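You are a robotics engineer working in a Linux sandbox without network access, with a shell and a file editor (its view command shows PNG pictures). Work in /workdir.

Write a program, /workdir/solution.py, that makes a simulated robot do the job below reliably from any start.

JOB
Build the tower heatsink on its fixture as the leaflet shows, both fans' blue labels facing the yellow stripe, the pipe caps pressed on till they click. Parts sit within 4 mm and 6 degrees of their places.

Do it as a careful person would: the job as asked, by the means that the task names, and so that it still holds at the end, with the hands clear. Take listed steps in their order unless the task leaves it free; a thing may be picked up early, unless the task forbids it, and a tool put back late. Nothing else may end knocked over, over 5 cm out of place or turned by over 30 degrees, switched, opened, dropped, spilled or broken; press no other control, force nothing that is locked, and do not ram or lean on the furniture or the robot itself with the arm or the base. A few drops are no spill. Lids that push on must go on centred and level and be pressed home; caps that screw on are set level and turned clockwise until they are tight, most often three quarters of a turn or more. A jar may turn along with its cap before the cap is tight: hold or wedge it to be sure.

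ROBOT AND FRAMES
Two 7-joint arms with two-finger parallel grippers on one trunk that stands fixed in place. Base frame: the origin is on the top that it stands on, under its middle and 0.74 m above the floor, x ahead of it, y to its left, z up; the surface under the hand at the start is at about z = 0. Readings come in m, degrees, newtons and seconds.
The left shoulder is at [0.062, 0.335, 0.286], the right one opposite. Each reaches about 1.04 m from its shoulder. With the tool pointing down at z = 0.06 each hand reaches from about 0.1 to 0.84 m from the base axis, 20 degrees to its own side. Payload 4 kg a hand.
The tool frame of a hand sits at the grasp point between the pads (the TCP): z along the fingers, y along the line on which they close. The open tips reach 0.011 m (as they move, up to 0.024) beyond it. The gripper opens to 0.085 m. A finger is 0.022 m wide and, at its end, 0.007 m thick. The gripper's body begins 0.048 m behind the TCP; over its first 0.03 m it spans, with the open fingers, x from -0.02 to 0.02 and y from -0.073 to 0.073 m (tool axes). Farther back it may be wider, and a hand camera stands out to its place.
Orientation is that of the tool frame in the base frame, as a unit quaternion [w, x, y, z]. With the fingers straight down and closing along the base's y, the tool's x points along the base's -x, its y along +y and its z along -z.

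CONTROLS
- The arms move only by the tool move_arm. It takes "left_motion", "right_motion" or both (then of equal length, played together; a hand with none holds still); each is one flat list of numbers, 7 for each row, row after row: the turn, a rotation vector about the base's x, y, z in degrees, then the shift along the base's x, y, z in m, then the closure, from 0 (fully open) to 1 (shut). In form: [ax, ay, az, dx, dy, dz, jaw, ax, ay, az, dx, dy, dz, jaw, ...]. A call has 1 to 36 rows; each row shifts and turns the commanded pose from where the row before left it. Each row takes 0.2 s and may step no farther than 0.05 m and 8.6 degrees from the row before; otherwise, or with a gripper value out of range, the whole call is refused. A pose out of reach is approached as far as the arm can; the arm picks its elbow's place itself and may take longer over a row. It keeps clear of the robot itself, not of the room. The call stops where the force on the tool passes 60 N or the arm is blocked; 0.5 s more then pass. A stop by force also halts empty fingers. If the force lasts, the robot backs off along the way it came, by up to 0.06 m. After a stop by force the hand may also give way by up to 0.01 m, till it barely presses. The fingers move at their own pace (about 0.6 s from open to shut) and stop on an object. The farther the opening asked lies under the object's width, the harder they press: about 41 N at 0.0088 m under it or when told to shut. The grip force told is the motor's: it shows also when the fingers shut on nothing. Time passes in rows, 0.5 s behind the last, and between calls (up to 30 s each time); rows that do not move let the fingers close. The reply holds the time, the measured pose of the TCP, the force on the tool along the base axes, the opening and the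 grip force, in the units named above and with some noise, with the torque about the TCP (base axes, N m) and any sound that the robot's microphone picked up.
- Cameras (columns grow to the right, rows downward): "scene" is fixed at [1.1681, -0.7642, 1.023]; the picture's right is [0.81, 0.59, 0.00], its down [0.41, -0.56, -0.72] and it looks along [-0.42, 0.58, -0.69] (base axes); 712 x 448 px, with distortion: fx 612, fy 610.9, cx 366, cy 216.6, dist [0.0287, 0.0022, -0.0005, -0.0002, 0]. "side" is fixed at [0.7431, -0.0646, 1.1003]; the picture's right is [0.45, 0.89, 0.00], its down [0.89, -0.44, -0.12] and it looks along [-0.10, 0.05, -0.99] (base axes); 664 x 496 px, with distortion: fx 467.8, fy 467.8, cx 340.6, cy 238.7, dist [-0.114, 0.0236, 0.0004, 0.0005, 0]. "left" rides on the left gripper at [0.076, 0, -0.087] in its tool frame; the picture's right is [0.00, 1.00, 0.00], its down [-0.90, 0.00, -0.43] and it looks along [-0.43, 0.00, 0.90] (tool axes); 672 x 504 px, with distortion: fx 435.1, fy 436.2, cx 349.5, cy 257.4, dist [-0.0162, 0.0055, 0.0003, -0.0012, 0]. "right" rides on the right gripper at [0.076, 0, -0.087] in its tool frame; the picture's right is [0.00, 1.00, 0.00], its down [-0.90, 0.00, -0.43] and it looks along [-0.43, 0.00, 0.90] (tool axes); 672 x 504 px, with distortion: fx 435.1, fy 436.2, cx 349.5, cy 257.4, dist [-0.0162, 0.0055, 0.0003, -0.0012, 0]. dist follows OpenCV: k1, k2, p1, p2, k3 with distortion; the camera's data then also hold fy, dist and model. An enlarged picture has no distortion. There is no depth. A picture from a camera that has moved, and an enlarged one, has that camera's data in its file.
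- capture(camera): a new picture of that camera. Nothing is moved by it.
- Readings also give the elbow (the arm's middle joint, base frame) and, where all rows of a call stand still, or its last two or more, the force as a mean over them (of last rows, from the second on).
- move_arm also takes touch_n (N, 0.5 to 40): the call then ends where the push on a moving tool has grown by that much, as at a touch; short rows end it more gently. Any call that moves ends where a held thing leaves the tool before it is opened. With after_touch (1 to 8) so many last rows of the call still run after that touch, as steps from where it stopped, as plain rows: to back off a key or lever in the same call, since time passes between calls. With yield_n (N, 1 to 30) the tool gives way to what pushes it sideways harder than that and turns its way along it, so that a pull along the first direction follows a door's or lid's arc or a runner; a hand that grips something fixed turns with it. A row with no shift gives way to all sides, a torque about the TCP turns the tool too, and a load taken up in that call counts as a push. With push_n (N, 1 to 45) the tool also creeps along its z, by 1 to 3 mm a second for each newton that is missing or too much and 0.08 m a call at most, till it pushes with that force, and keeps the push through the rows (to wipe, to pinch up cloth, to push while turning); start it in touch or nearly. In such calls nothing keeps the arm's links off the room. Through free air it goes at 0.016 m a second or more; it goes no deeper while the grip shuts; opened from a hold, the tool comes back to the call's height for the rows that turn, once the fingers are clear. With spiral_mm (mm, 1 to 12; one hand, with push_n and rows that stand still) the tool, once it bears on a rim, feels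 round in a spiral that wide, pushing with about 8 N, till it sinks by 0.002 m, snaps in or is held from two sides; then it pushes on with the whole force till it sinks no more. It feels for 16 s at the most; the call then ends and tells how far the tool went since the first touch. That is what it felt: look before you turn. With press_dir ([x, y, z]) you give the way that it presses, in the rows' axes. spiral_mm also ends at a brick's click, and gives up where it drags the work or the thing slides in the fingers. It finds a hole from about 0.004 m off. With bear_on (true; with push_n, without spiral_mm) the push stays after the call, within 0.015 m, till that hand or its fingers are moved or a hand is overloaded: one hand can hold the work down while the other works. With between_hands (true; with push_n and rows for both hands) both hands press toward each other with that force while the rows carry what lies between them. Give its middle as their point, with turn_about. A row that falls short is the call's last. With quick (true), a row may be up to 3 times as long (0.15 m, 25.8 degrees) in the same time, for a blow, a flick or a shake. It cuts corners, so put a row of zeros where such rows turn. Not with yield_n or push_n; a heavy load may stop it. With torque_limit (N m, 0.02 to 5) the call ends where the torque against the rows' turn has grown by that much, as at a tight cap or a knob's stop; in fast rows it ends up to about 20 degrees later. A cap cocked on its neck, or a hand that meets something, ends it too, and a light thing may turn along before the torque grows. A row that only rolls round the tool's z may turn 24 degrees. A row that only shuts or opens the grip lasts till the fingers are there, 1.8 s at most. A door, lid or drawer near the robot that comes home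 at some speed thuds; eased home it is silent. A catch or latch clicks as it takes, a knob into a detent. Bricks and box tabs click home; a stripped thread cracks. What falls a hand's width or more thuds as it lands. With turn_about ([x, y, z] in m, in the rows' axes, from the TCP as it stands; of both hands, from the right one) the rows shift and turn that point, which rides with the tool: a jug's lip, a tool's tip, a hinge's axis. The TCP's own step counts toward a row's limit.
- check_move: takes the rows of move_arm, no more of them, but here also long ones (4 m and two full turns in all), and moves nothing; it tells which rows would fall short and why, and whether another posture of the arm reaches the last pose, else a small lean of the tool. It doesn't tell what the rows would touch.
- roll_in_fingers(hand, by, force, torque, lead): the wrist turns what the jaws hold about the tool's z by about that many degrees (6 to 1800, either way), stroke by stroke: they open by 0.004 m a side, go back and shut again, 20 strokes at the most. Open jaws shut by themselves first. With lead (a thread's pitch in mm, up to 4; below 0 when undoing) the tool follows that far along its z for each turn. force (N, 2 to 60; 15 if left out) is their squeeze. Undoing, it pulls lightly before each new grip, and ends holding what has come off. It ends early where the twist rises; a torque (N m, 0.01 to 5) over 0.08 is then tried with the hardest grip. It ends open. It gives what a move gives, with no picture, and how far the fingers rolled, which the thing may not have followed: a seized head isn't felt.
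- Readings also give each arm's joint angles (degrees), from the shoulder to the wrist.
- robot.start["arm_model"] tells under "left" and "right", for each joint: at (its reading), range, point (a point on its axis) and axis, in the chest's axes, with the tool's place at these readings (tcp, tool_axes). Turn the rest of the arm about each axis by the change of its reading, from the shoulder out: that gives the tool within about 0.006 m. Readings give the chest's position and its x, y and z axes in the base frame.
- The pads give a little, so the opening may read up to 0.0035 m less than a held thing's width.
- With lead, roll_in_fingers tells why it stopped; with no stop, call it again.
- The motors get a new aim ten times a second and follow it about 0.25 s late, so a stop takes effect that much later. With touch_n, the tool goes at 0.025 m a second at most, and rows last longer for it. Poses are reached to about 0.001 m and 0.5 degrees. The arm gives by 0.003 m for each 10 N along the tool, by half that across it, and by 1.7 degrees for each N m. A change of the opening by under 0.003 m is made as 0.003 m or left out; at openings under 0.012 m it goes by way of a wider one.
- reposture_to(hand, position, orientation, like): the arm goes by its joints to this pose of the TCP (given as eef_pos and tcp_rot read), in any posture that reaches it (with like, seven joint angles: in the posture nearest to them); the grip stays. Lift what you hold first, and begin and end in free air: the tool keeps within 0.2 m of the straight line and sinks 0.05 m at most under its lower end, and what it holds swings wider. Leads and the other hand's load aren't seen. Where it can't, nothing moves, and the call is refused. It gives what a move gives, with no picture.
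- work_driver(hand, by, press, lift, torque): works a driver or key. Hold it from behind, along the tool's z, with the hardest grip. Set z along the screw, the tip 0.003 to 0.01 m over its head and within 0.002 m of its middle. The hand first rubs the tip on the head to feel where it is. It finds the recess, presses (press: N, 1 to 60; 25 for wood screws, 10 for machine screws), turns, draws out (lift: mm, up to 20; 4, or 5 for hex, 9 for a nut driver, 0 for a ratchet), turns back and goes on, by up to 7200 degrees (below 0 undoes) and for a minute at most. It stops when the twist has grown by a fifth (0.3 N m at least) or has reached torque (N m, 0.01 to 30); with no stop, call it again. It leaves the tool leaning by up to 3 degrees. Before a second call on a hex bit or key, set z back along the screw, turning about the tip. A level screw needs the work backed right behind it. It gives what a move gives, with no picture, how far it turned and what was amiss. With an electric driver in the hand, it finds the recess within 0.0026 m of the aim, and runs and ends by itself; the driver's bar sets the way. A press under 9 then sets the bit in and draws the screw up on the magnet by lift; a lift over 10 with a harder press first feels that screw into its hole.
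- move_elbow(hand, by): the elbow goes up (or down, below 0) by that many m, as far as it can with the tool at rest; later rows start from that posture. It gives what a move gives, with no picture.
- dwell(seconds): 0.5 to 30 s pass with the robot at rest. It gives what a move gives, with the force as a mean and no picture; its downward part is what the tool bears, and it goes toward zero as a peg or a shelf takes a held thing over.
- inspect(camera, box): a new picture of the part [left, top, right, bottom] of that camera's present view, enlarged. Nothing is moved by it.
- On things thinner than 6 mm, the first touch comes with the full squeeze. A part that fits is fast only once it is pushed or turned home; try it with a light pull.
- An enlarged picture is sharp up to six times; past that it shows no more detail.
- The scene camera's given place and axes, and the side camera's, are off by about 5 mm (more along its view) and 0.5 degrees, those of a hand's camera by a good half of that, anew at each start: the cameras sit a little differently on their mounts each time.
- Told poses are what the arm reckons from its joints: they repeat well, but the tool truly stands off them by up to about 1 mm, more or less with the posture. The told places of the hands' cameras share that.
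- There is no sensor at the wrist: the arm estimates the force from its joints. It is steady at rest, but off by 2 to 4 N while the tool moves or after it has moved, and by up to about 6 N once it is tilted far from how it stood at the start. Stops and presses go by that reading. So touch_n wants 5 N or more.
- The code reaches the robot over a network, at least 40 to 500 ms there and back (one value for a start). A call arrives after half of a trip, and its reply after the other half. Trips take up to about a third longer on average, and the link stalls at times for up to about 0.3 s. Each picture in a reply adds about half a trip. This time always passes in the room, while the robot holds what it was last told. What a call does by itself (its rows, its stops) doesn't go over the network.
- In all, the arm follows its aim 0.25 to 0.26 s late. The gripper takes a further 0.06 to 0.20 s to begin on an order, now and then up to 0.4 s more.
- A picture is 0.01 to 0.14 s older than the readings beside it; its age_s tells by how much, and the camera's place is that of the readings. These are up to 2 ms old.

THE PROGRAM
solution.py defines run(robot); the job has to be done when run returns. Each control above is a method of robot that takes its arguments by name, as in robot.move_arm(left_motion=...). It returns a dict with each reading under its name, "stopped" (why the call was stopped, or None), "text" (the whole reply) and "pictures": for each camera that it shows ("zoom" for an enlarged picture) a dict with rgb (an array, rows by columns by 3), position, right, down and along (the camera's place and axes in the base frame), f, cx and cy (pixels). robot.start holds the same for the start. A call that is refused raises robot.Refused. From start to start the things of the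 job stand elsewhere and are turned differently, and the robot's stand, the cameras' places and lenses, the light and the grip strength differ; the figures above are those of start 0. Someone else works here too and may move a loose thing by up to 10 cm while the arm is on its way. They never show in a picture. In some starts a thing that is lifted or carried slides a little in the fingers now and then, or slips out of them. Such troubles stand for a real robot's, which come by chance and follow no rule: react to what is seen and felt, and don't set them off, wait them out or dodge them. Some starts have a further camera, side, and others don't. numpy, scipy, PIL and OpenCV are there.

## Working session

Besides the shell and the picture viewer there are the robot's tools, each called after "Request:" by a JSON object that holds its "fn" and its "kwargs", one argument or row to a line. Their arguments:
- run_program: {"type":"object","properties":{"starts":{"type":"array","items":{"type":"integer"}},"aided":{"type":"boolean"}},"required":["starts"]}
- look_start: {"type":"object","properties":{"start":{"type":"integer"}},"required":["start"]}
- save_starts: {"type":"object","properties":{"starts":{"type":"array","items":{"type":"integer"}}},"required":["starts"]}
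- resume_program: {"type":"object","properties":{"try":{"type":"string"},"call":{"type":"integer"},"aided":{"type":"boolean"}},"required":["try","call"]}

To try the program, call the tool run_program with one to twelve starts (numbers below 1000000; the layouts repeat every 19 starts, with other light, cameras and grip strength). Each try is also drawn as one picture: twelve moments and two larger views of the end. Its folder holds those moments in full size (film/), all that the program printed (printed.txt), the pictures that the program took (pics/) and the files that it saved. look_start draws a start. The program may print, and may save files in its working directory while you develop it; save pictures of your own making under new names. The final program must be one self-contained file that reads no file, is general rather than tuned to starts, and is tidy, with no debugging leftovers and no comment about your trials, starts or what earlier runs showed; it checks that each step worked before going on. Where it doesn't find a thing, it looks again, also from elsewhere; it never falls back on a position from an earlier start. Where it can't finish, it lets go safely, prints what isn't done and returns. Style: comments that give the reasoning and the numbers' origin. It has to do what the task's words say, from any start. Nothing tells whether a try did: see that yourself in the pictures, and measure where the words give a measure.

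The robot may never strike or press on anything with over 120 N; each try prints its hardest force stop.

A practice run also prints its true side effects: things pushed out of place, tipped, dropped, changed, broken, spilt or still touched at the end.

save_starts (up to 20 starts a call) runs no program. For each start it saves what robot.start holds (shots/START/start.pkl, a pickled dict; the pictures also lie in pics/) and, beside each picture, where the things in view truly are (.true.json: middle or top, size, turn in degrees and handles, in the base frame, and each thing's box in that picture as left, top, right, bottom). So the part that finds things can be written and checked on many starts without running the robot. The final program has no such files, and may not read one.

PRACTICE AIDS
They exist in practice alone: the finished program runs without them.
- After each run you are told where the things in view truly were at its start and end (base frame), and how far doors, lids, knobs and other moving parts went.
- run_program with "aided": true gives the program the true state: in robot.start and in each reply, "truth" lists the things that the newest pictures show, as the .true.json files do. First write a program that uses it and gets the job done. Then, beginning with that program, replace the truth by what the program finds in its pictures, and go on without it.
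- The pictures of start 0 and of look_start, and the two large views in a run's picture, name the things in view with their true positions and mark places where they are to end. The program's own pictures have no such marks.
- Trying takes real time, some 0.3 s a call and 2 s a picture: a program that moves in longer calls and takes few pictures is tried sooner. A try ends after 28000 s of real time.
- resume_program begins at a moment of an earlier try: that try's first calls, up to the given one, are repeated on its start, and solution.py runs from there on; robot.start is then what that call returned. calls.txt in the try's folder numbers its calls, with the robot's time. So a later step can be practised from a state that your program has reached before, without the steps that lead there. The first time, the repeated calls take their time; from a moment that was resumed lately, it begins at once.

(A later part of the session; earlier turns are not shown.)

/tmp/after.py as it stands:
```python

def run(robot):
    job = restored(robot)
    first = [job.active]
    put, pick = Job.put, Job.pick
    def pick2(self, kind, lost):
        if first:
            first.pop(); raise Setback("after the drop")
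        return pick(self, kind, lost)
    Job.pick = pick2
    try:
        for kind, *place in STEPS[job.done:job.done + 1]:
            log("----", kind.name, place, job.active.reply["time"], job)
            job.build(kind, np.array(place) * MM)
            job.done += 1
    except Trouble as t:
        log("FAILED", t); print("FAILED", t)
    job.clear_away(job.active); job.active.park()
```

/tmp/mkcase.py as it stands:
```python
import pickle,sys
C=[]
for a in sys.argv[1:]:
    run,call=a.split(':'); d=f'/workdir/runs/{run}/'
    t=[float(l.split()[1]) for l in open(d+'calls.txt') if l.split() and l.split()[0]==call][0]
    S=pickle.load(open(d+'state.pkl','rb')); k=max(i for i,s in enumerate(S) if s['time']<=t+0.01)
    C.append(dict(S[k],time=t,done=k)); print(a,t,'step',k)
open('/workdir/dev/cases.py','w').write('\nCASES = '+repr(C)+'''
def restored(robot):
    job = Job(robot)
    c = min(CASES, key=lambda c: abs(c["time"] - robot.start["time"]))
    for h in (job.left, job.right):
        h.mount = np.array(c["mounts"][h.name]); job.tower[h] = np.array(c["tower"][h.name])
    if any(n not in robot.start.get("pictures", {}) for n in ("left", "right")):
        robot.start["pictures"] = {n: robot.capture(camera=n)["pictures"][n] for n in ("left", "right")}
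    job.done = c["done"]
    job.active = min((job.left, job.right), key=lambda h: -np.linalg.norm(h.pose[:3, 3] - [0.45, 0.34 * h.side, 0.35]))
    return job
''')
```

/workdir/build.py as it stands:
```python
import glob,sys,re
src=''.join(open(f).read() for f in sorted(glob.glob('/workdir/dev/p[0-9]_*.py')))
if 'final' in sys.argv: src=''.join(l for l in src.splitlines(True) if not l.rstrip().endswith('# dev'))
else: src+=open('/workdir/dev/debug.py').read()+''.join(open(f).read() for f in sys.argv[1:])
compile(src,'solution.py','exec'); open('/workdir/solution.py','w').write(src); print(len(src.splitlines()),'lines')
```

```bash
cd /workdir && cat dev/p4_parts.py
```

```text
# ------------------------------------------------------------------ the parts
# A part's frame has its origin in the middle of its top, y along its row of holes and z up; a
# fan's x points out of its label.  The sizes (mm) were measured on the parts.

HOLES = (33, 11, -11, -33)
MAT = 0.006             # the top of the two mats that the parts are laid out on
RAILS = 0.014           # the top of the two rails that hold the thin bracket off its mat


def holes(radius=4.4):
    return [ring([0, y, 0], radius) for y in HOLES]


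def pipe_tip(eye):
    return [ring([0, 0, 0], 1.05, 16)] + (flanks(eye, (-7, 4), (-0.5, 1.5), 0.8) or [arc(eye, -7, 4, -1, 32)])


def standing_pipe(eye):
    """Its foot is left out, being sunk in the rack or the base."""
    return joined(pipe_tip(eye) + flanks(eye, (-90, 4), (-8, 4), 5))


def whole_pipe(eye):
    return joined(pipe_tip(eye) + flanks(eye, (-149, 4), (-8, 4), 5) + [arc(eye, -151, 3.9, 1, 40)])


def pipe_side(eye):
    """A lying pipe, as far as it looks copper: its rim mirrors the ground."""
    tip = joined(flanks(eye, (-7, 3.5), (-0.3, 1.4), 0.8) + [arc(eye, 0.2, 1, 1, 12)])[:2]
    return joined([tip, *flanks(eye, (-149, 3.5), (-8, 3.5), 5), arc(eye, -151.3, 3.3, 1, 40)])


def quarters(radius):
    return list(zip(*(np.split(v, 4) for v in ring([0, 0, 0], radius, 40))))


CAP_TOP = quarters(6.55)                        # its side mirrors the ground
CAP_FROM_AFAR = fixed_outline(quarters(6.9))    # glare spreads the top by about a third of a pixel


def whole_cap(eye):
    return joined(CAP_TOP + [arc(eye, -21, 7.7, 1, 32)])


def cap_side(eye):
    """A lying cap.  Its closed end is chamfered, and the other one shows the bore."""
    top = ring([0, 0, 0], 6.55, 40) if eye[2] > 0.03 else arc(eye, 0, 6.55, 1, 40)
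    bore = [ring([0, 0, -21], 4.3, 24), arc(eye, -21, 7.7, -1, 40)] if eye[2] < -0.05 else []
    rims = [top, arc(eye, -2, 7.8, 1, 40), arc(eye, -21, 7.7, 1, 40)]
    return joined(flanks(eye, (-20, 7.8), (-2, 7.8), 1.5) + rims + bore)


def on_face(side, y, z, radius, count):
    """A circle on one of a fan's two faces."""
    return [v[:, [2, 0, 1]] for v in ring([y, z, side * 12.5], radius, count)]


FAN_TOP = ([segment([s * 12.5, -33, 0], [s * 12.5, 33, 0]) for s in (-1, 1)]
           + [segment([-11, s * 39.8, -4.3], [11, s * 39.8, -4.3], 1.5) for s in (-1, 1)])


def fan_outline(eye):
    if abs(eye[0]) < 0.03:
        return joined(FAN_TOP)
    side = np.sign(eye[0])
    return joined(FAN_TOP + [segment([side * 12.5, s * 40, -8], [side * 12.5, s * 40, -68]) for s in (-1, 1)]
                  + [on_face(side, 0, -40, 15, 32)] + [on_face(side, s * 34.6, -5.4, 2.2, 8) for s in (-1, 1)])


def is_blue(colour):
    r, g, b = np.moveaxis(colour, -1, 0)
    return (b > 1.6 * r) & (b > 1.25 * g)


def shows_label(view, fan):
    """Whether the face on the fan's +x side is the one with the label.  That is blue all over,
    while the hub on the other face has only a blue ring."""
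    spots = np.concatenate([on_face(1, 0, -40, radius, 12)[0] for radius in (2, 4, 6, 8, 10)])
    return is_blue(view.colour(view.project(apply(fan, spots)))).mean() > 0.8


def blades(*bearings):
    """The near edges of a lying fan's seven blades, with y toward its top.  They lie 4.7 mm under its face."""
    edge = [turn(Z * bearing) @ [radius, 0, -4.7] for bearing, radius in zip(bearings, (17, 25, 33))]
    return fixed_outline([segment(R @ a, R @ b, 1.5) for R in turn(np.outer(range(7), Z) * 360 / 7)
                          for a, b in zip(edge, edge[1:])])


def top_side(views, fan):
    """A lying fan's pose with y toward its top.  Its frame is square, but the blades tell the sides apart."""
    upright = pose([0, 0.04, -0.0125], np.array([Z, X, Y]).T)
    label_up = np.mean([shows_label(view, fan @ upright) for view in views]) >= 0.5
    spins = np.array([fan @ flat_pose([0, 0, 0], spin) for spin in range(0, 360, 90)])
    return ranked(views, blades(19.6, 9.2, -4.8) if label_up else blades(150, 159.4, 173), spins)[0]


def copper(colours):
    """0 to 1: how much redder than blue a colour is.  All else on the bench is grey, green or blue."""
    r, g, b = np.moveaxis(colours, -1, 0)
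    return np.clip(4 * np.minimum(r - b, 2 * (r - 0.8 * g)) / (r + b + 20), 0, 1)


class Grip:
    """A way to hold a part.  width: the part between the pads; spare: further opening to get round
    it; depth: fingertips below its frame; offset: fingertips from its middle toward the hand's own
    end; across: and to one side; short: how much sooner they may touch the ground (all mm); lean: of
    the hand toward that end (degrees); endwise: the pads take the part by its two ends.
    A grip with `then` only serves to set the part down so that it can be taken better.  For that the
    hand leans outward by the first angle, with its camera turned from the top by the second."""

    def __init__(self, width, spare, depth, offset=0, lean=0, across=0, short=None, then=None, endwise=False):
        self.width, self.opening, self.depth = width * MM, (width + spare) * MM, depth * MM
        self.tips = np.array([offset, across, -depth]) * MM
        self.short = (short or max(1.5, 0.3 * depth)) * MM
        self.lean, self.then, self.endwise = lean, then, endwise

    def tool(self, yaw):
        """The tool's pose in the part's frame."""
        yaw += 90 * self.endwise
        R = attitude(yaw, self.lean)
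        return pose(turn(Z * yaw) @ self.tips - R[:, 2] * tip_reach(self.width), R)


def shifting(width, spare, depth, *offsets, **more):
    """Upright grips that move a part, as it is, to where there is more room."""
    return [Grip(width, spare, depth, offset, then=(0, 0), **more) for offset in offsets]


class Kind:
    """A sort of part, standing upright.
    half: half its size in x and y; height: from its foot to its top (mm);
    seat: its top above the fixture's top once it is built in (the lowest one of its sort; mm);
    sure: the least support and weakest line at which a fit counts as this part;
    rim, bores: its edges; the pipes hide the bores once it is built in;
    outline, in_hand: outlines to use instead while it stands loose and while it is held;
    shade: a test of its top's colour, given the greys of the picture, of the ground round it and of its holes;
    stray: how far it may be from where a picture from high above puts it, as `slack` in Fit."""

    def __init__(self, name, half, height, seat, grips, sure, rim=(), bores=(), outline=None, in_hand=None,
                 shade=None, stray=(7, 7, 12, 8, 12, 4)):
        self.name, self.grips, self.sure, self.shade, self.stray = name, grips, sure, shade, np.array(stray)
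        self.outline = outline or fixed_outline([*rim, *bores])
        self.held_outline = in_hand or self.outline
        self.rim_outline = fixed_outline(rim) if rim else outline
        self.half, self.height, self.seat = np.array(half) * MM, height * MM, seat * MM
        self.round = half[0] == half[1] < 10
        self.standing, self.upright, self.fallen = self, np.eye(4), []

    def after_a_fall(self, half, height, grips, sure, upright=np.eye(4), outline=None, **more):
        """The same part resting on another side, with a frame of its own that has z up.  `upright` is
        the standing part's frame in that one, needed where it is built in without being set down."""
        state = Kind(self.name, half, height, 0, grips, sure, outline=outline and laid(outline, upright), **more)
        state.standing, state.upright = self, upright
        self.fallen.append(state)
        return state

    def looks_right(self, view, T):
        spots = np.array([[x, y, 0] for x in (-0.6, 0.6) for y in (-0.55, 0, 0.55)]) * [*self.half, 0]
        spots[:, 0] = np.clip(spots[:, 0], -0.01, 0.01)
        around = view.colour_at(T, ring([0, 0, 0], 1.35 * self.half[1] / MM)[0]).mean(1)
        top = np.median(view.colour_at(T, spots), 0)
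        inside = view.colour_at(T, np.outer(HOLES, Y) * MM).mean()
        return self.shade is None or self.shade(top, view.grey, np.percentile(around, 60), inside)

    def matches(self, fit, share=1.0):
        return fit.support >= share * self.sure[0] and fit.weakest >= share * self.sure[1]


# The pipes stand up to 128 mm above a part's seat, but the palm is only 71 mm behind the fingertips.
# So the low parts are held near one end with the hand leaning outward, which lets it take them all
# the way down.  The depths keep the pads' lower corners off what lies beneath.  Further grips are
# for when a neighbour is in a finger's way, or the bracket has left its rails.
UPRIGHT = (6, 6, 12, 0, 0, 0)
BASE = Kind("base block", (19, 42), 24, 24, [Grip(38, 16, 15), Grip(38, 8, 10, 22), Grip(38, 8, 10, -22)], (0.7, 0.3),
            sides(19, 42), holes(4.1), shade=lambda top, grey, *_: top[0] > 1.1 * top[2] or top.min() > 1.2 * grey)
PIPE = Kind("heat pipe", (4, 4), 152, 156, [Grip(8, 20, 36)], (0.6, 0.3),
            outline=standing_pipe, in_hand=whole_pipe, stray=UPRIGHT)
BRACKET = Kind("spring bracket", (19, 64), 3, 27,
               [Grip(38, 14, 3, 44, 38), *shifting(38, 12, 5.5, 0, 30, -30, short=3)], (0.6, 0.2),
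               sides(19, 64, corner=10) + [ring([0, y, 11], 4.7) for y in (-58, 58)], holes())
CRADLE = Kind("fan cradle", (52, 52), 27, 54, [Grip(44, 10, 2.5, 21, 35), *shifting(44, 10, 12, 0, 20, -20)], (0.62, 0.0),
              sides(22, 52)[:2] + sides(22, 52, corner=3)[2:]
              + [segment([s * 52, -44, 3], [s * 52, 44, 3], 4) for s in (-1, 1)], holes(),
              shade=lambda top, grey, *_: top.mean() < 1.15 * grey and not is_blue(top))
FIN = Kind("fin pack", (22, 52), 14, 68, [Grip(44, 10, 7.5, 36, 22), *shifting(44, 8, 10, 0, 38, -38, 53, -53)],
           (0.7, 0.3), sides(22, 52), holes(4.3),
           shade=lambda top, grey, *_: top.mean() > 0.95 * grey and not is_blue(top))
FAN = Kind("fan", (12.5, 40), 80, 124, [Grip(80, 5, 25)], (0.55, 0.0), FAN_TOP, outline=fan_outline,
           shade=lambda top, grey, *_: top.mean() < 1.4 * grey and not is_blue(top))
COVER = Kind("top cover", (52, 52), 18, 136, [Grip(36, 16, 6), *shifting(36, 10, 6, 0, 30, -30)], (0.7, 0.3),
             sides(18, 50, corner=8), holes(), shade=lambda top, *_: is_blue(top))
CAP = Kind("pipe cap", (8, 8), 21, 159, [Grip(15.6, 14, 14), *shifting(15.6, 10, 10, 7, -7)], (0.8, 0.6),
           CAP_TOP, in_hand=whole_cap, shade=lambda top, grey, around, _: top.mean() > 1.08 * around, stray=UPRIGHT)

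# A lying pipe, cap or fan is taken with the hand leaning toward its top end.  Once the part is turned
# upright, the hand then points a little downward, clear of the bench and with its camera on top.
LYING_PIPE = PIPE.after_a_fall(
    (4, 76), 4, [Grip(8, 16, 2.6, -16, -15, short=3), *shifting(8, 8, 5, 0, 45, -45, -73, short=3)], (0.54, 0.4),
    pose(Y * 0.076, turn(X * -90)), pipe_side, rim=sides(3.5, 74)[:2], stray=(6, 18, 12, 9, 0, 3))
LYING_CAP = CAP.after_a_fall(
    (7.8, 10.5), 7.8, [Grip(15.6, 12, 2.5, -3.5, -20, short=2), *shifting(15.6, 12, 5, 0, short=3),
                       *shifting(21, 10, 5, 0, 7, -7, short=3, endwise=True)], (0.7, 0.4),
    pose(Y * 0.0105, turn(X * -90)), cap_side, rim=sides(7.8, 10.5), shade=CAP.shade, stray=(6, 6, 10, 4, 0, 10))
LYING_FAN = FAN.after_a_fall(
    (40, 40), 25, [Grip(80, 5, 16, -15, -20, then=(70, 0)), *shifting(80, 5, 12, 0)], (0.6, 0.2),
    rim=sides(40, 40, corner=6) + [ring([0, 0, 0], 15, 32)],
    bores=[ring([x, y, 0], 2.2, 8) for x in (-34.6, 34.6) for y in (-34.6, 34.6)], stray=(7, 7, 10, 10, 10, 4))

# The others are stood on the bench leaning past their balance, and tip onto the right side when let
# go: by 50 degrees from an edge, and by 55 + 62 degrees from upside down.  The cover is too wide for
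# the fingers and is then pinched by one of its lips, which are 3 mm thick and 6 mm high.
TIP, FLIP = (50, 90), (62, 180)
FIN.after_a_fall((7, 52), 44, [Grip(14, 14, 14, offset, then=TIP) for offset in (0, 25)], (0.65, 0.4),
                 rim=sides(7, 51.6), shade=lambda top, *_: top.max() < 1.25 * top.min(), stray=(7, 7, 6, 1, 1, 4))
BASE.after_a_fall((12, 42), 38, [Grip(24, 14, 10, then=TIP)], (0.82, 0.6), rim=sides(12, 41.5), shade=BASE.shade)
BASE.after_a_fall((19, 42), 24, [Grip(38, 12, 8, 22, 55, then=FLIP)], (0.8, 0.5), rim=sides(19, 42),
                  shade=lambda top, grey, _, inside: min(top.mean(), inside) > max(grey, 0.8 * top.mean()))
BRACKET.after_a_fall((19, 64), 14, [Grip(38, 14, 2, 44, 55, then=FLIP)], (0.7, 0.3),
                     rim=sides(19, 64, corner=10), bores=holes())
CRADLE.after_a_fall((52, 52), 30, [Grip(36, 14, 3.5, 22, 55, then=FLIP), *shifting(36, 10, 10, 0)], (0.7, 0.3),
                    rim=sides(18, 42, corner=4) + sides(52, 52, -14, corner=7), bores=holes(), shade=CRADLE.shade)
COVER.after_a_fall((52, 52), 12, [Grip(3, 14, -8, 30, 55, across, then=FLIP) for across in (-50, 50)], (0.7, 0.3),
                   rim=sides(52, 52, corner=7)[2:] + sides(50.5, 46, 6)[:2], bores=holes(), shade=CRADLE.shade)
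CAP.after_a_fall((8, 8), 21, [Grip(15.6, 14, 9, then=(60, 0))], (0.8, 0.6),
                 rim=quarters(7.6) + quarters(4.3), stray=UPRIGHT)

HALF_TURN = flat_pose([0, 0, 0], 180)
SOFT = (3.0, 2.0, 1.7)      # reaches for the soft edges of a lying pipe's colour


# ------------------------------------------------------------------ finding parts

def pipe_candidates(view, ground):
    """Places where a copper streak rises from that height as a standing pipe would."""
    points, _, seen = view.plan(ground, 2 * MM)
    redness = ndimage.gaussian_filter(copper(view.rgb), 1.5)
    score = np.zeros(seen.shape)
    heights = np.arange(0.036, 0.152, 0.008)
    for z in heights:
        pixels = view.project(points + z * Z)
        score += ndimage.map_coordinates(redness, [pixels[..., 1], pixels[..., 0]], order=1) / len(heights)
    peaks = np.argwhere((score == ndimage.maximum_filter(score, 15)) & (score > 0.5))
    return [pose(points[cell] + PIPE.height * Z) for cell in sorted(map(tuple, peaks), key=lambda c: -score[c])]


def fit_near(kind, view, guess, span, outline=None):
    """Fits a part within `span` mm of the guess, at about its height and slant."""
    outline, frame = outline or kind.outline, pose(guess[:3, 3])
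    if kind.round:          # their edges are small and close together, so the search has to be fine
        near = ranked([view], outline, variations(guess, frame, x=(span, 0.4), y=(span, 0.4)), 0.3 * MM)[0]
        return Fit([view], outline, near, [3, 3, 0, 0, 0, 0], reaches=(0.7, 0.5))
    if kind is LYING_PIPE:
        return Fit([view.only_copper()], kind.rim_outline, guess, [2, 0, 0, 0, 0, 2], guess, SOFT)
    near = ranked([view], outline, variations(guess, frame, x=(span, 1), y=(span, 1), rz=(span / 2, 1)))[0]
    return Fit([view], outline, near, [3, 3, 1.5, 0.3, 0.3, 3])


def lying_pipe_candidates(view, ground):
    """Poses along which the picture is copper, with the share of the length that is."""
    view, axis = view.only_copper(), segment([0, -82, 0], [0, 82, 0])[0]
    guesses = scan(view, LYING_PIPE.rim_outline, ground + LYING_PIPE.height, np.arange(0, 180, 1.5), 0.15)[:30]
    guesses = [slid for T in guesses for slid in variations(T, T, y=(60, 4))]     # its flanks do not fix it lengthwise
    shares = [np.average(view.colour_at(T, axis)[:, 0] > 25, weights=0.2 - np.abs(axis[:, 1])) for T in guesses]
    return [(share, T) for share, T in zip(shares, guesses) if share > 0.55]


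def find(kind, view, ground, allowed):
    """Parts of this kind that rest at that height, in a picture from high above: how well each fits, and
    its pose.  A level one that is in full sight gets over 0.62, one that is askew still about 0.4."""
    if kind is LYING_PIPE:
        found, apart = sorted(lying_pipe_candidates(view, ground), key=lambda pair: -pair[0]), 0.075
        found = [(share, T) for share, T in found if allowed(T)]
    else:
        outline = CAP_FROM_AFAR if kind is CAP else kind.outline
        if kind is PIPE:
            guesses = pipe_candidates(view, ground)
        else:
            yaws = [0] if kind.round else np.arange(0, 180, 3)
            guesses = scan(view, kind.rim_outline if kind is LYING_CAP else outline, ground + kind.height, yaws, 0.25)
        guesses = [T for T in guesses[:150] if kind.looks_right(view, T) and allowed(T)]
        fits = [fit_near(kind, view, T, 4, outline) for T in guesses[:12]]
        fits.sort(key=lambda fit: -fit.support - 0.3 * fit.weakest)
        for fit in fits[:4]: log("survey", kind.name, kind.half / MM, six(fit.pose), quality(fit))  # dev
        found, apart = [(fit.support, fit.pose) for fit in fits if fit.support > 0.38], 1.8 * kind.half[0]
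    kept = []
    for support, T in found:
        if all(np.linalg.norm(T[:2, 3] - other[:2, 3]) > apart for _, other in kept):
            kept.append((support, T))
    return kept


def fit_askew(kind, views, guess):
    """Fits a part that has come to rest near the guess, maybe at another height or on a slant.
    It takes pictures from several sides, for one alone tells little of either."""
    reaches = (1.2, 0.7, 0.5) if kind.half[0] < 0.01 else (3.0, 2.0, 1.0, 0.5)
    if kind is LYING_PIPE:
        views, reaches = [view.only_copper() for view in views], SOFT
    starts = [home_in(views, kind.outline, guess, kind.stray)]
    if kind in (LYING_PIPE, LYING_CAP):         # either end may be the top
        starts.append(home_in(views, kind.outline, starts[0] @ HALF_TURN, kind.stray * [0.3, 0.7, 0.3, 0.3, 0, 0.3]))
    fits = [Fit(views, kind.outline, T, np.minimum(kind.stray, 5), T, reaches) for T in starts]
    for fit in fits:        # the arm's reckoning errs differently in each posture, so each picture judges by itself
        alone = [Fit([view], kind.outline, fit.pose, [0.7, 0.7, 0, 0, 0, 0], reaches=reaches[-2:]) for view in views]
        fit.support, fit.weakest = np.mean([(one.support, one.weakest) for one in alone], 0)
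    return max(fits, key=lambda fit: fit.support)


def way_out(views, pipe):
    """The shift that draws a lying pipe out from under the rim of the cradle or the cover, if it lies there."""
    axis = np.arange(-0.07, 0.071, 0.005)[:, None] * Y
    bare = np.median([view.only_copper().colour_at(pipe, axis)[:, 0] for view in views], 0) > 25
    hidden = 0.005 * (bare.argmax() - bare[::-1].argmax())
    return pipe[:3, 1] * (hidden + 0.025 * np.sign(hidden)) * (abs(hidden) > 0.007)
```

```bash
cd /workdir && cat dev/p5_hand.py && cat dev/p1_geometry.py
```

```text
# ------------------------------------------------------------------ moving a hand

CROSSING = 0.195        # the tallest things, the tower's pipes, end at 0.174 m; all crosses above this


class Trouble(Exception):
    """Something did not work; the text tells what."""


class Setback(Trouble):
    """A trouble after which the step can be begun again."""


class Load:
    """A part in the fingers.  held: its pose in the tool's frame; origin: where it was taken from;
    hang: how far it can reach below the TCP."""

    def __init__(self, kind, grip, held, origin):
        self.kind, self.grip, self.held, self.origin = kind, grip, held, origin
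        self.hang = max(np.linalg.norm(apply(held, [0, 0, -kind.height])), 0.03)


class Hand:
    def __init__(self, robot, name):
        self.robot, self.name = robot, name
        self.side = 1 if name == "left" else -1
        self.inward = 180 - 90 * self.side          # the yaw with the camera toward the bench's middle
        self.middle = 180 - 25 * self.side          # the wrist's mid-range when reaching to the fixture
        self.shoulder = np.array([0.062, 0.335 * self.side])
        self.mount = np.eye(4)
        self.opening = OPEN
        self.load = None
        self.clicks = 0
        self.reply = robot.start
        self.aim = self.pose                        # where the rows sent so far should have put the tool

    def reading(self, name):
        return np.array(self.reply[f"{self.name}_{name}"], float)

    @property
    def pose(self):
        return pose(self.reading("eef_pos"), Rotation.from_quat(np.roll(self.reading("tcp_rot"), -1)).as_matrix())

    @property
    def width(self):
        return float(self.reading("gripper_width"))

    def offset(self, target):
        """Distance (m) and angle (degrees) from the measured pose to a target."""
        gap = inverse(self.pose) @ target
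        return np.linalg.norm(gap[:3, 3]), np.linalg.norm(turn_vector(gap[:3, :3]))

    def _rows(self, start, end, step):
        first, last = to_angles(start[:3, :3], self.middle), to_angles(end[:3, :3], self.middle)
        shift, swing = end[:3, 3] - start[:3, 3], last - first
        count = max(np.linalg.norm(shift) / (step or 0.028), (np.linalg.norm(swing[:2]) + abs(swing[2])) / 5)
        shares = np.linspace(0, 1, max(1, int(np.ceil(count))) + 1)
        if step is None:        # eased at both ends; the fastest row is 1.5 times the mean one
            shares = shares ** 2 * (3 - 2 * shares)
        turns = [from_angles(first + swing * share) for share in shares]
        return [[*turn_vector(turns[k + 1] @ turns[k].T), *shift * (shares[k + 1] - shares[k])]
                for k in range(len(shares) - 1)]

    def move(self, *targets, opening=None, step=None, rest=1, **options):
        """Goes straight through the targets, in even rows of `step` if that is given.
        Tells whether it got through without a stop."""
        if opening is not None:
            self.opening = min(opening, OPEN)
        distance, angle = self.offset(self.aim)
        if distance > 2 * MM or angle > 1:
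            self.aim = self.pose
        rows = []
        for target in targets:
            rows += self._rows(self.aim, target, step)
            self.aim = target
        rows += [[0] * 6] * rest
        for first in range(0, len(rows), 36):
            motion = [float(v) for row in rows[first:first + 36] for v in (*row, 1 - self.opening / OPEN)]
            self.reply = self.robot.move_arm(**{f"{self.name}_motion": motion}, **options)
            log_move(self, options)  # dev
            sounds = self.reply["text"].partition("heard:")[2].partition("\n")[0]
            self.clicks += "snap" in sounds or "click" in sounds
            if self.reply["stopped"]:
                self.aim = self.pose
                break
        if self.load and (self.width < self.load.grip.width - 4 * MM or "left the tool" in str(self.reply["stopped"])):
            name, self.load = self.load.kind.name, None
            raise Setback(f"the {name} slipped out of the fingers")
        return not self.reply["stopped"]

    def go(self, *targets, **options):
        """A move through free air, which has to arrive."""
        through = self.move(*targets, **options)
        if through and self.offset(targets[-1])[0] > 0.005:       # as after a press, which leaves the aim too low
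            through = self.move(targets[-1], rest=3)
        distance, angle = self.offset(targets[-1])
        if not through or distance > 0.01 or angle > 5:
            raise Setback(f"the {self.name} arm was held up ({self.reply['stopped'] or 'out of reach'})")

    def nudge(self, shift, **options):
        """Adds a shift to whatever was asked last, also under load."""
        self.aim = self.pose
        return self.move(shifted(self.aim, shift), **options)

    def settle(self, target):
        """Goes to the target and makes up what a long move has left over.  The joints stick and slip
        by about 0.6 mm, so nothing finer is asked for, and only part of the gap is sent at a time."""
        self.go(target, rest=2)
        for _ in range(3):
            gap = target[:3, 3] - self.pose[:3, 3]
            if np.abs(gap[:2]).max() < 0.7 * MM and abs(gap[2]) < 1.2 * MM:
                break
            self.aim = shifted(target, -0.6 * gap)
            self.go(target)

    def travel(self, target, wary=False, **options):
        """Up, across above everything, and down to the target; if wary, feeling its way down."""
        joints = self.reading("joint angles")
        if not self.load and (abs(joints[0]) > 90 or joints[1] < -15 or abs(joints[2]) > 100):
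            self.park()         # passing close to the shoulder has wound the arm up toward its stops
        level = CROSSING + (self.load.hang if self.load else 0.03)
        wary = wary and target[2, 3] < level
        here, over = self.pose, shifted(target, Z * max(0, level - target[2, 3]))
        way = [shifted(here, Z * max(0, level - here[2, 3])), over]
        self.go(*way, *[target] * (not wary), rest=2, **options)
        if wary and self.feel(target, 5 * MM, 10, rest=2):
            raise Setback(f"the {self.name} hand met something on its way down")

    def reach(self, target, opening=OPEN):
        """Takes the empty hand to a pose, feeling its way once it is low; tells whether it got there."""
        try:
            distance, angle = self.offset(target)
            if distance > 0.11 or angle > 20 or target[2, 3] > CROSSING:
                self.travel(target, wary=True, opening=opening)
            else:
                self.feel(target, 5 * MM, 10, rest=2, opening=opening)
            distance, angle = self.offset(target)
            if distance < 0.01 and angle < 5 and not self.reply["stopped"]:
                return True
        except Setback as setback:
            print("Setback:", setback)
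        self.withdraw(0, 0.04, step=0.01, rest=3)
        return False

    def feel(self, target, step, force=7, rest=0, **options):
        """Goes to the target in rows of `step` until it feels a touch; tells whether it felt one."""
        return not self.move(target, step=step, rest=rest, touch_n=force, **options)

    def lower(self, depth, step, force=7):
        return self.feel(shifted(self.aim, -Z * depth), step, force)

    def rise(self, height, **options):
        self.go(shifted(self.pose, Z * height), **options)

    def withdraw(self, level, least=0.0, **options):
        """Takes the empty hand up to that level, or as near to it as the arm reaches."""
        self.move(shifted(self.pose, Z * max(least, level - self.pose[2, 3])), **options)

    def set_opening(self, opening):
        self.move(opening=opening, rest=4)

    def let_go(self):
        opening, self.load = self.load.grip.opening, None
        self.set_opening(opening)

    def park(self):
        """Aside and out of the other arm's way, elbow up and wrist in the middle of its range."""
        self.withdraw(0.35)
        self.reply = self.robot.reposture_to(
            hand=self.name, position=[0.45, 0.34 * self.side, 0.35], like=[0, 20, 0, 95, 0, 65, 0],
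            orientation=[float(v) for v in np.roll(Rotation.from_matrix(attitude(180)).as_quat(), 1)])
        self.aim = self.pose

    def look(self, point=None, radius=0.0):
        """A picture of this hand's camera; with a point, enlarged to `radius` round it."""
        picture = None
        if point is not None:
            lens = self.robot.start["pictures"][self.name]
            local = apply(inverse(self.pose @ CAMERA @ self.mount), point)
            size = np.array(lens["rgb"].shape[1::-1])
            half = size / size[1] * radius * lens["f"] / local[2]
            if np.all(2 * half < size):
                centre = np.clip(local[:2] / local[2] * lens["f"] + [lens["cx"], lens["cy"]], half, size - half)
                box = [int(v) for v in (*(centre - half), *(centre + half))]
                picture = self.robot.inspect(camera=self.name, box=box)["pictures"]["zoom"]
        if picture is None:
            picture = self.robot.capture(camera=self.name)["pictures"][self.name]
        log_picture(self, picture)  # dev
        return View(picture, self.pose[:3, 3], self.mount, self.width)

    def look_from(self, point, rotation, distance, radius=1.0, aside=0.0):
        """A picture from that far in that attitude, or from as near to there as the hand gets."""
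        self.reach(facing(point + aside, rotation, distance))
        return self.look(point, radius)
"""Builds the tower heatsink on its fixture.

The order is the leaflet's: base block, four heat pipes, spring bracket, fan cradle, five fin packs,
two fans (labels toward the yellow stripe), top cover, and four pipe caps pressed on till they click.

The holes leave only about 0.4 mm round the pipes, so each hand's camera is first calibrated on the
fixture.  Then every part goes through the same steps: it is found from above, measured from close by,
taken, measured again in the fingers, lowered to its seat by touch, and looked at in its place.
All measuring is done by fitting a part's known outline to the edges in a picture.  A part that has
been moved or has slipped is searched for again, and stood up if it has fallen over.
"""

import copy
from collections import defaultdict

import numpy as np
from scipy import fft, ndimage, optimize
from scipy.spatial.transform import Rotation

MM = 0.001
X, Y, Z = np.eye(3)

# ------------------------------------------------------------------ poses
# A pose is a 4 x 4 matrix.  Angles are in degrees and lengths in m, unless marked as mm.

DOWN = np.diag([-1.0, 1.0, -1.0])       # the tool's axes with the fingers straight down


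def turn(vector):
    return Rotation.from_rotvec(vector, degrees=True).as_matrix()


def turn_vector(matrix):
    return Rotation.from_matrix(matrix).as_rotvec(degrees=True)


def unit(v):
    return v / np.maximum(np.linalg.norm(v, axis=-1, keepdims=True), 1e-12)


def pose(position=(0, 0, 0), rotation=np.eye(3)):
    T = np.eye(4)
    T[:3, :3], T[:3, 3] = rotation, position
    return T


def flat_pose(position, yaw):
    return pose(position, turn(Z * yaw))


def inverse(T):
    return pose(-T[:3, :3].T @ T[:3, 3], T[:3, :3].T)


def apply(T, points):
    return np.asarray(points, float) @ T[:3, :3].T + T[:3, 3]


def shifted(T, shift):
    return pose(T[:3, 3] + shift, T[:3, :3])


def yaw_of(T):
    return np.degrees(np.arctan2(T[1, 0], T[0, 0]))


def wrap(angle, period=360.0):
    return (angle + period / 2) % period - period / 2


def attitude(yaw, lean=0.0):
    """Fingers down.  The camera is on the side -x at yaw 0, -y at 90, +x at 180 and +y at 270.
    A lean tips the fingers toward the camera's side; at 25 degrees the camera looks straight down."""
    return turn(Z * yaw) @ DOWN @ turn(Y * lean)


def to_angles(R, middle):
    """A tool attitude as (swing about x, swing about y, yaw).  The yaw is counted within half a turn
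    of the middle of the wrist's range, so going straight between two triples never passes its stop."""
    axis = np.cross(-Z, R[:, 2])
    swing = unit(axis) * np.degrees(np.arctan2(np.linalg.norm(axis), -R[2, 2]))
    return np.array([swing[0], swing[1], middle + wrap(yaw_of(turn(-swing) @ R @ DOWN) - middle)])


def from_angles(angles):
    return turn([angles[0], angles[1], 0]) @ attitude(angles[2])


# ------------------------------------------------------------------ the gripper (from its data sheet)

OPEN = 0.085
CAMERA = pose([0.076, 0, -0.0875], turn(Y * -25.5) @ np.array([[0, -1, 0], [1, 0, 0], [0, 0, 1.0]]))


def facing(point, rotation, distance):
    """The tool's pose, in this attitude, at which its camera looks at the point from that far."""
    camera = pose(rotation=rotation) @ CAMERA
    return pose(point - camera[:3, 2] * distance - camera[:3, 3], rotation)


def tip_reach(width):
    """How far the fingertips stand beyond the TCP.  They swing on links 57 mm long, which gives
    the stated 11 mm when open and 24 mm when shut."""
    across = 0.0376 - (OPEN - width) / 2
    return min(0.024, 0.011 + np.sqrt(0.05715 ** 2 - across ** 2) - 0.043)


def finger_boxes(width):
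    """Boxes (low corner, high corner; tool frame) round the pads and the links behind them."""
    tip, half = tip_reach(width), width / 2
    boxes = []
    for low, high in (([-0.0118, half - 0.001, tip - 0.039], [0.0118, half + 0.015, tip + 0.001]),
                      ([-0.016, half, tip - 0.06], [0.016, half + 0.035, tip - 0.037]),
                      ([-0.021, 0, -0.1], [0.021, 0.073, -0.048])):
        boxes += [(low, high), ([low[0], -high[1], low[2]], [high[0], -low[1], high[2]])]
    return np.array(boxes)


def hand_balls(width):
    """Balls (centre in the tool's frame, radius) round the knuckles, the palm, the wrist and the camera."""
    return np.array([[0, s * (width / 2 + 0.018), -0.035, 0.02] for s in (-1, 1)]
                    + [[0, s * 0.03, -0.065, 0.03] for s in (-1, 1)]
                    + [[0, 0, -0.11, 0.045], [0, 0, -0.17, 0.05], [0, 0, -0.25, 0.06], [0.076, 0, -0.1, 0.033]])
```

```bash
cd /workdir && python3 /tmp/mkcase.py 065_start105:286 065_start108:712 065_start109:289 && python3 build.py dev/cases.py /tmp/after.py && python3 -c "import ast;ast.parse(open('solution.py').read())" && ls runs | tail -20
```

```text
065_start105:286 676.7 step 5
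065_start108:712 1751.9 step 18
065_start109:289 676.1 step 11
1605 lines
061_start101
062_start102
063_start147
064_start156
065_start101
065_start102
065_start103
065_start104
065_start105
065_start106
065_start107
065_start108
065_start109
065_start110
066_start101
067_start102
068_start104
069_start106
070_start109
071_start110
```

Request:
{"fn": "resume_program", "kwargs": {
  "try": "065_start105",
  "call": 286
}}

```text
start 105: the program ran to its end; ended at 910 s after 99 calls; force stops 0; side effects: none; picture: runs/072_start105/film.png
truly, at the start (base frame, m): base block middle [0.585, -0.195, 0.018], turned 90.0 degrees; spring bracket middle [0.51, -0.195, 0.021], turned 90.0 degrees; fan cradle middle [0.395, -0.19, 0.021], turned 90.0 degrees; tower fan middle [0.57, 0.35, 0.046], turned 90.0 degrees; tower fan middle [0.485, 0.35, 0.046], turned 90.0 degrees; fin pack middle [0.581, 0.19, 0.013], turned 90.0 degrees; fin pack middle [0.507, 0.19, 0.013], turned 90.0 degrees; fin pack middle [0.433, 0.19, 0.013], turned 90.0 degrees; fin pack middle [0.359, 0.19, 0.013], turned 90.0 degrees; fin pack middle [0.385, 0.35, 0.013], turned 90.0 degrees; top cover middle [0.41, -0.35, 0.015], turned 90.0 degrees; short heat pipe middle [0.52, -0.41, 0.082], turned 90.0 degrees; short heat pipe middle [0.52, -0.37, 0.082], turned 90.0 degrees; short heat pipe middle [0.52, -0.33, 0.082], turned 90.0 degrees; short heat pipe middle [0.52, -0.29, 0.082], turned 90.0 degrees; pipe cap middle [0.585, -0.41, 0.017], turned 90.0 degrees
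truly, at the end (base frame, m): base block middle [0.5, 0.001, 0.03], turned 90.0 degrees; spring bracket middle [0.501, 0.001, 0.049], turned -90.0 degrees; fan cradle middle [0.395, -0.19, 0.021], turned 90.0 degrees; tower fan middle [0.57, 0.35, 0.046], turned 90.0 degrees; tower fan middle [0.485, 0.35, 0.046], turned 90.0 degrees; fin pack middle [0.581, 0.19, 0.013], turned 90.0 degrees; fin pack middle [0.507, 0.19, 0.013], turned 90.0 degrees; fin pack middle [0.433, 0.19, 0.013], turned 90.0 degrees; fin pack middle [0.359, 0.19, 0.013], turned 90.0 degrees; fin pack middle [0.385, 0.35, 0.013], turned 90.0 degrees; top cover middle [0.41, -0.35, 0.015], turned 90.0 degrees; short heat pipe middle [0.5, -0.01, 0.098], turned 90.0 degrees; short heat pipe middle [0.5, -0.032, 0.098], turned 91.0 degrees; short heat pipe middle [0.5, 0.034, 0.098], turned 90.0 degrees; short heat pipe middle [0.5, 0.012, 0.098], turned 90.0 degrees; pipe cap middle [0.585, -0.41, 0.017], turned 90.0 degrees
Setback: after the drop
Setback: the spring bracket had to be set down for a better grip
```

Request:
{"fn": "resume_program", "kwargs": {
  "try": "065_start108",
  "call": 712
}}

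```text
start 108: the program ran to its end; ended at 2789 s after 387 calls; force stops 0; side effects: none; picture: runs/073_start108/film.png
truly, at the start (base frame, m): base block middle [0.585, -0.245, 0.018], turned 90.0 degrees; spring bracket middle [0.51, -0.245, 0.021], turned 90.0 degrees; fan cradle middle [0.395, -0.24, 0.021], turned 90.0 degrees; tower fan middle [0.57, 0.3, 0.046], turned 90.0 degrees; tower fan middle [0.485, 0.3, 0.046], turned 90.0 degrees; fin pack middle [0.581, 0.14, 0.013], turned 90.0 degrees; fin pack middle [0.507, 0.14, 0.013], turned 90.0 degrees; fin pack middle [0.433, 0.14, 0.013], turned 90.0 degrees; fin pack middle [0.359, 0.14, 0.013], turned 90.0 degrees; fin pack middle [0.385, 0.3, 0.013], turned 90.0 degrees; top cover middle [0.41, -0.4, 0.015], turned 90.0 degrees; short heat pipe middle [0.52, -0.46, 0.082], turned 90.0 degrees; short heat pipe middle [0.52, -0.42, 0.082], turned 90.0 degrees; short heat pipe middle [0.52, -0.38, 0.082], turned 90.0 degrees; short heat pipe middle [0.52, -0.34, 0.082], turned 90.0 degrees; pipe cap middle [0.585, -0.46, 0.017], turned 90.0 degrees
truly, at the end (base frame, m): base block middle [0.5, -0.05, 0.03], turned 89.0 degrees; spring bracket middle [0.5, -0.05, 0.049], turned 89.0 degrees; fan cradle middle [0.5, -0.05, 0.06], turned 90.0 degrees; tower fan middle [0.536, -0.05, 0.102], turned 90.0 degrees; tower fan middle [0.465, -0.05, 0.102], turned 90.0 degrees; fin pack middle [0.5, -0.05, 0.135], turned 90.0 degrees; fin pack middle [0.5, -0.05, 0.121], turned 90.0 degrees; fin pack middle [0.5, -0.05, 0.107], turned 90.0 degrees; fin pack middle [0.5, -0.05, 0.093], turned 90.0 degrees; fin pack middle [0.5, -0.05, 0.079], turned 90.0 degrees;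 top cover middle [0.5, -0.05, 0.145], turned 90.0 degrees; short heat pipe middle [0.5, -0.061, 0.098], turned 101.0 degrees; short heat pipe middle [0.5, -0.083, 0.098], turned 101.0 degrees; short heat pipe middle [0.501, -0.017, 0.098], turned 101.0 degrees; short heat pipe middle [0.5, -0.039, 0.098], turned 101.0 degrees; pipe cap middle [0.5, -0.061, 0.166], turned 90.0 degrees
Setback: after the drop
Setback: the right arm was held up (out of reach)
Setback: the right hand met something on its way down
Setback: the pipe cap had to be set down for a better grip
Setback: the pipe cap had to be set down for a better grip
```

Request:
{"fn": "resume_program", "kwargs": {
  "try": "065_start109",
  "call": 289
}}

```text
start 109: the program ran to its end; ended at 840 s after 65 calls; force stops 0; side effects: none; picture: runs/074_start109/film.png
truly, at the start (base frame, m): base block middle [0.585, -0.195, 0.018], turned 90.0 degrees; spring bracket middle [0.51, -0.195, 0.021], turned 90.0 degrees; fan cradle middle [0.395, -0.19, 0.021], turned 90.0 degrees; tower fan middle [0.57, 0.35, 0.046], turned 90.0 degrees; tower fan middle [0.485, 0.35, 0.046], turned 90.0 degrees; fin pack middle [0.581, 0.19, 0.013], turned 90.0 degrees; fin pack middle [0.507, 0.19, 0.013], turned 90.0 degrees; fin pack middle [0.433, 0.19, 0.013], turned 90.0 degrees; fin pack middle [0.359, 0.19, 0.013], turned 90.0 degrees; fin pack middle [0.385, 0.35, 0.013], turned 90.0 degrees; top cover middle [0.41, -0.35, 0.015], turned 90.0 degrees; short heat pipe middle [0.52, -0.41, 0.082], turned 90.0 degrees; short heat pipe middle [0.52, -0.37, 0.082], turned 90.0 degrees; short heat pipe middle [0.52, -0.33, 0.082], turned 90.0 degrees; short heat pipe middle [0.52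, -0.29, 0.082], turned 90.0 degrees; pipe cap middle [0.585, -0.41, 0.017], turned 90.0 degrees
truly, at the end (base frame, m): spring bracket middle [0.501, 0.0, 0.049], turned 90.0 degrees; fan cradle middle [0.5, 0.0, 0.06], turned 89.0 degrees; tower fan middle [0.57, 0.35, 0.046], turned 90.0 degrees; tower fan middle [0.485, 0.35, 0.046], turned 90.0 degrees; fin pack middle [0.501, 0.0, 0.107], turned 89.0 degrees; fin pack middle [0.5, 0.0, 0.121], turned 89.0 degrees; fin pack middle [0.501, 0.001, 0.135], turned -90.0 degrees; fin pack middle [0.5, 0.0, 0.079], turned 89.0 degrees; fin pack middle [0.501, 0.0, 0.093], turned 89.0 degrees; top cover middle [0.41, -0.35, 0.015], turned 90.0 degrees; short heat pipe middle [0.5, -0.032, 0.098], turned 101.0 degrees; short heat pipe middle [0.5, -0.01, 0.098], turned 101.0 degrees; short heat pipe middle [0.501, 0.034, 0.098], turned 101.0 degrees; short heat pipe middle [0.5, 0.012, 0.098], turned 101.0 degrees; pipe cap middle [0.585, -0.41, 0.017], turned 90.0 degrees; pipe cap middle [0.585, -0.37, 0.017], turned 90.0 degrees
Setback: after the drop
Setback: the fin pack had to be set down for a better grip
```

```bash
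cd /workdir && grep -v "      mv" runs/074_start109/log.txt | grep -v survey | cut -c1-200 | tail -30; echo ------; grep -v "      mv" runs/073_start108/log.txt | grep -v "survey\|sift" | cut -c1-200 | tail -60
```

```text
---- fin pack [0, 0, 56] 676.1
TROUBLE after the drop [ 499.7   44.1  250.6  115.1 -115.4   22.4]
seated fin pack [ 1.4 -0.8 -0.2  0.1 -0.  -0.9] q 0.26/0.15 #1
seated fin pack [ 2.5 -2.  -0.  -0.1  0.1  0.2] q 0.40/0.20 #2
seated fin pack [ 1.7 -1.9 -0.  -0.1 -0.1 -0.2] q 0.50/0.17 #3
close fin pack [319.5  51.6  15.   -0.1  -0.1  64.3] q 1.00/1.00 #5
close fin pack [319.6  51.5  14.4  -0.   -0.   64.3] q 1.00/1.00 #6
TROUBLE the fin pack had to be set down for a better grip [ 352.9    1.6   66.4 -126.3  128.1    0. ]
askew fin pack False [353.7   2.   19.6   0.   -0.   -0.9] 3 [353.1   1.8  14.2  -0.1   0.3  -0.8] q 1.00/1.00 #10
close fin pack [353.3   1.7  14.6  -0.1   0.2  -0.8] q 1.00/1.00 #11
held fin pack [ 0.3  0.   0.   0.  -0.2  0.3] q 1.00/1.00 #12
entry False 33.8 [0.3 0.7 0.7]
seat True 0.4 [-0.6 -0.1  2.3] [ 0.9  0.7  0.4 -0.1 -0.1  0.2]
seated fin pack [ 1.1  0.8  0.8 -0.1 -0.   0.3] q 1.00/1.00 #13
------
---- pipe cap [0, -33, 0] 1751.9
TROUBLE after the drop [498.8 -60.9 258.7 126.9 127.2  -0.2]
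seated pipe cap [ 2.1  4.1 -0.   0.   0.   0. ] q 0.23/0.10 #1
seated pipe cap [ 3.6  1.9 -0.   0.   0.   0. ] q 0.28/0.00 #2
seated pipe cap [ 2.   4.1 -0.   0.   0.   0. ] q 0.32/0.00 #3
close pipe cap [ 507.  -210.7   27.     0.     0.   -90. ] q 0.17/0.00 #5
askew pipe cap False [ 498.8 -206.6   27.     0.     0.     0. ] 3 [ 501.1 -211.3   13.4    0.     0.     0. ] q 0.22/0.13 #8
close pipe cap [674.  -62.5  27.    0.    0.    0. ] q 0.15/0.00 #14
askew pipe cap False [676.4 -66.4  27.    0.    0.    0. ] 3 [686.2 -77.1 -27.1   0.    0.    0. ] q 0.12/0.00 #17
askew pipe cap True [ 622.8 -414.2   13.7   -0.     0.    -0.8] 3 [ 623.8 -416.6    4.6   -0.7  -31.8 -177. ] q 0.33/0.16 #38
askew pipe cap True [ 622.7 -460.1   13.8    0.     0.     0.8] 3 [ 623.8 -463.2    4.8   -0.3  -26.1  176.5] q 0.34/0.12 #41
askew pipe cap True [ 622.7 -441.1   13.8    0.     0.     1.6] 3 [ 623.8 -462.8    6.6   -0.2  -10.2  178.6] q 0.33/0.14 #44
close pipe cap [626.7 101.1  27.    0.    0.    0. ] q 0.55/0.50 #46
askew pipe cap False [619.7  98.2  27.    0.    0.    0. ] 3 [622.4  81.8   6.    0.    0.    0. ] q 0.24/0.20 #49
askew pipe cap True [ 554.  -355.2   13.7    0.     0.    10. ] 3 [ 552.9 -354.5   13.4    1.7    0.1    8.7] q 0.93/0.93 #66
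not reached [ 551.5 -344.1   93.5  107.7  125.4  -17.6] [ 551.2 -343.5   33.8  107.7  125.3  -17.3]
close pipe cap [ 552.9 -354.9   13.9    1.7    0.1    8.9] q 0.98/1.00 #67
touched at pick [ 553.4 -355.    51.6 -116.3 -135.6   -2.1] [ 553.  -355.4   32.9 -116.2 -135.8   -1.7]
close pipe cap [ 553.6 -354.6   13.6    1.7    0.1    8.9] q 0.99/1.00 #68
touched at pick [ 554.6 -356.    51.1 -135.8  116.     2.3] [ 553.7 -355.1   32.6 -135.9  116.3    2. ]
close pipe cap [ 551.3 -355.7   13.2    1.7    0.1    6.4] q 0.62/0.50 #69
TROUBLE the pipe cap had to be set down for a better grip [354.6 -48.6  65.9 126.7 127.6  -0.4]
askew pipe cap False [436.2  -8.5  27.    0.    0.    0. ] 3 [438.5  -4.3  68.    0.    0.    0. ] q 0.21/0.13 #73
askew pipe cap False [232.8  61.6  27.    0.    0.    0. ] 3 [227.7  56.8  26.6   0.    0.    0. ] q 0.33/0.27 #76
askew pipe cap False [228.2 -89.   27.    0.    0.    0. ] 3 [237.1 -81.6  53.4   0.    0.    0. ] q 0.55/0.47 #96
askew pipe cap True [ 439.5 -107.1   13.8   -0.    -0.    83.7] 3 [ 441.7 -120.9   15.    -0.2   -0.1  -89.9] q 0.42/0.02 #99
askew pipe cap False [ 562.4 -126.8   27.     0.     0.     0. ] 3 [ 563.4 -121.6   17.8    0.     0.     0. ] q 0.43/0.37 #103
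askew pipe cap False [363.  -62.5  27.    0.    0.    0. ] 3 [358.2 -51.3  12.2   0.    0.    0. ] q 0.47/0.43 #106
askew pipe cap True [354.1 -57.4  13.8   0.    0.   91.1] 3 [354.2 -51.3   7.3   0.8  -0.7 -89.2] q 0.94/1.00 #126
close pipe cap [354.5 -51.8   8.1   0.8  -0.7 -89.3] q 0.98/0.94 #127
TROUBLE the pipe cap had to be set down for a better grip [ 354.   -49.4   66.5 -126.8 -127.6   -0.2]
askew pipe cap False [228.5 -89.3  27.    0.    0.    0. ] 3 [236.9 -81.6  53.2   0.    0.    0. ] q 0.59/0.47 #131
askew pipe cap False [233.   61.9  27.    0.    0.    0. ] 3 [227.7  56.6  25.9   0.    0.    0. ] q 0.36/0.30 #134
askew pipe cap True [229.4 -78.7  13.8  -0.   -0.  175.7] 3 [235.3 -85.1  45.5   2.9  -0.2  -4.3] q 0.57/0.39 #154
askew pipe cap True [351.2 -49.9  13.8  -0.    0.  179.7] 3 [354.  -49.7   7.4  -0.3   2.1 179.9] q 0.92/0.93 #157
close pipe cap [ 354.6  -50.1    8.     0.3   -2.1 -179.6] q 0.98/0.97 #158
held pipe cap [-0.  -0.5  0.7  0.   0.2 -0. ] q 0.82/0.60 #159
entry False 5.4 [-2.2 -1.5  3.8]
seat True 0.5 [-0.7 -1.6  4.3] [-0.  -0.1  0.5  0.5 -0.2  0.5]
on cap 0.2 0
press -0.1 [-0.3 -0.4  7.2] [0. 0. 0.] 0
press -0.3 [-0.1 -0.3 10.8] [-0.5  0.2 -0. ] 0
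press -0.4 [-1.4  1.5 15.2] [ 0.3  0.3 -0. ] 0
press -0.6 [-0.5 -0.3 18.1] [ 0.8  0.  -0. ] 0
press -1.6 [ 0.1  0.2 20.2] [ 0.5  0.4 -0. ] 1
seated pipe cap [-1.  -0.6 -0.   0.   0.   0. ] q 1.00/1.00 #160
```

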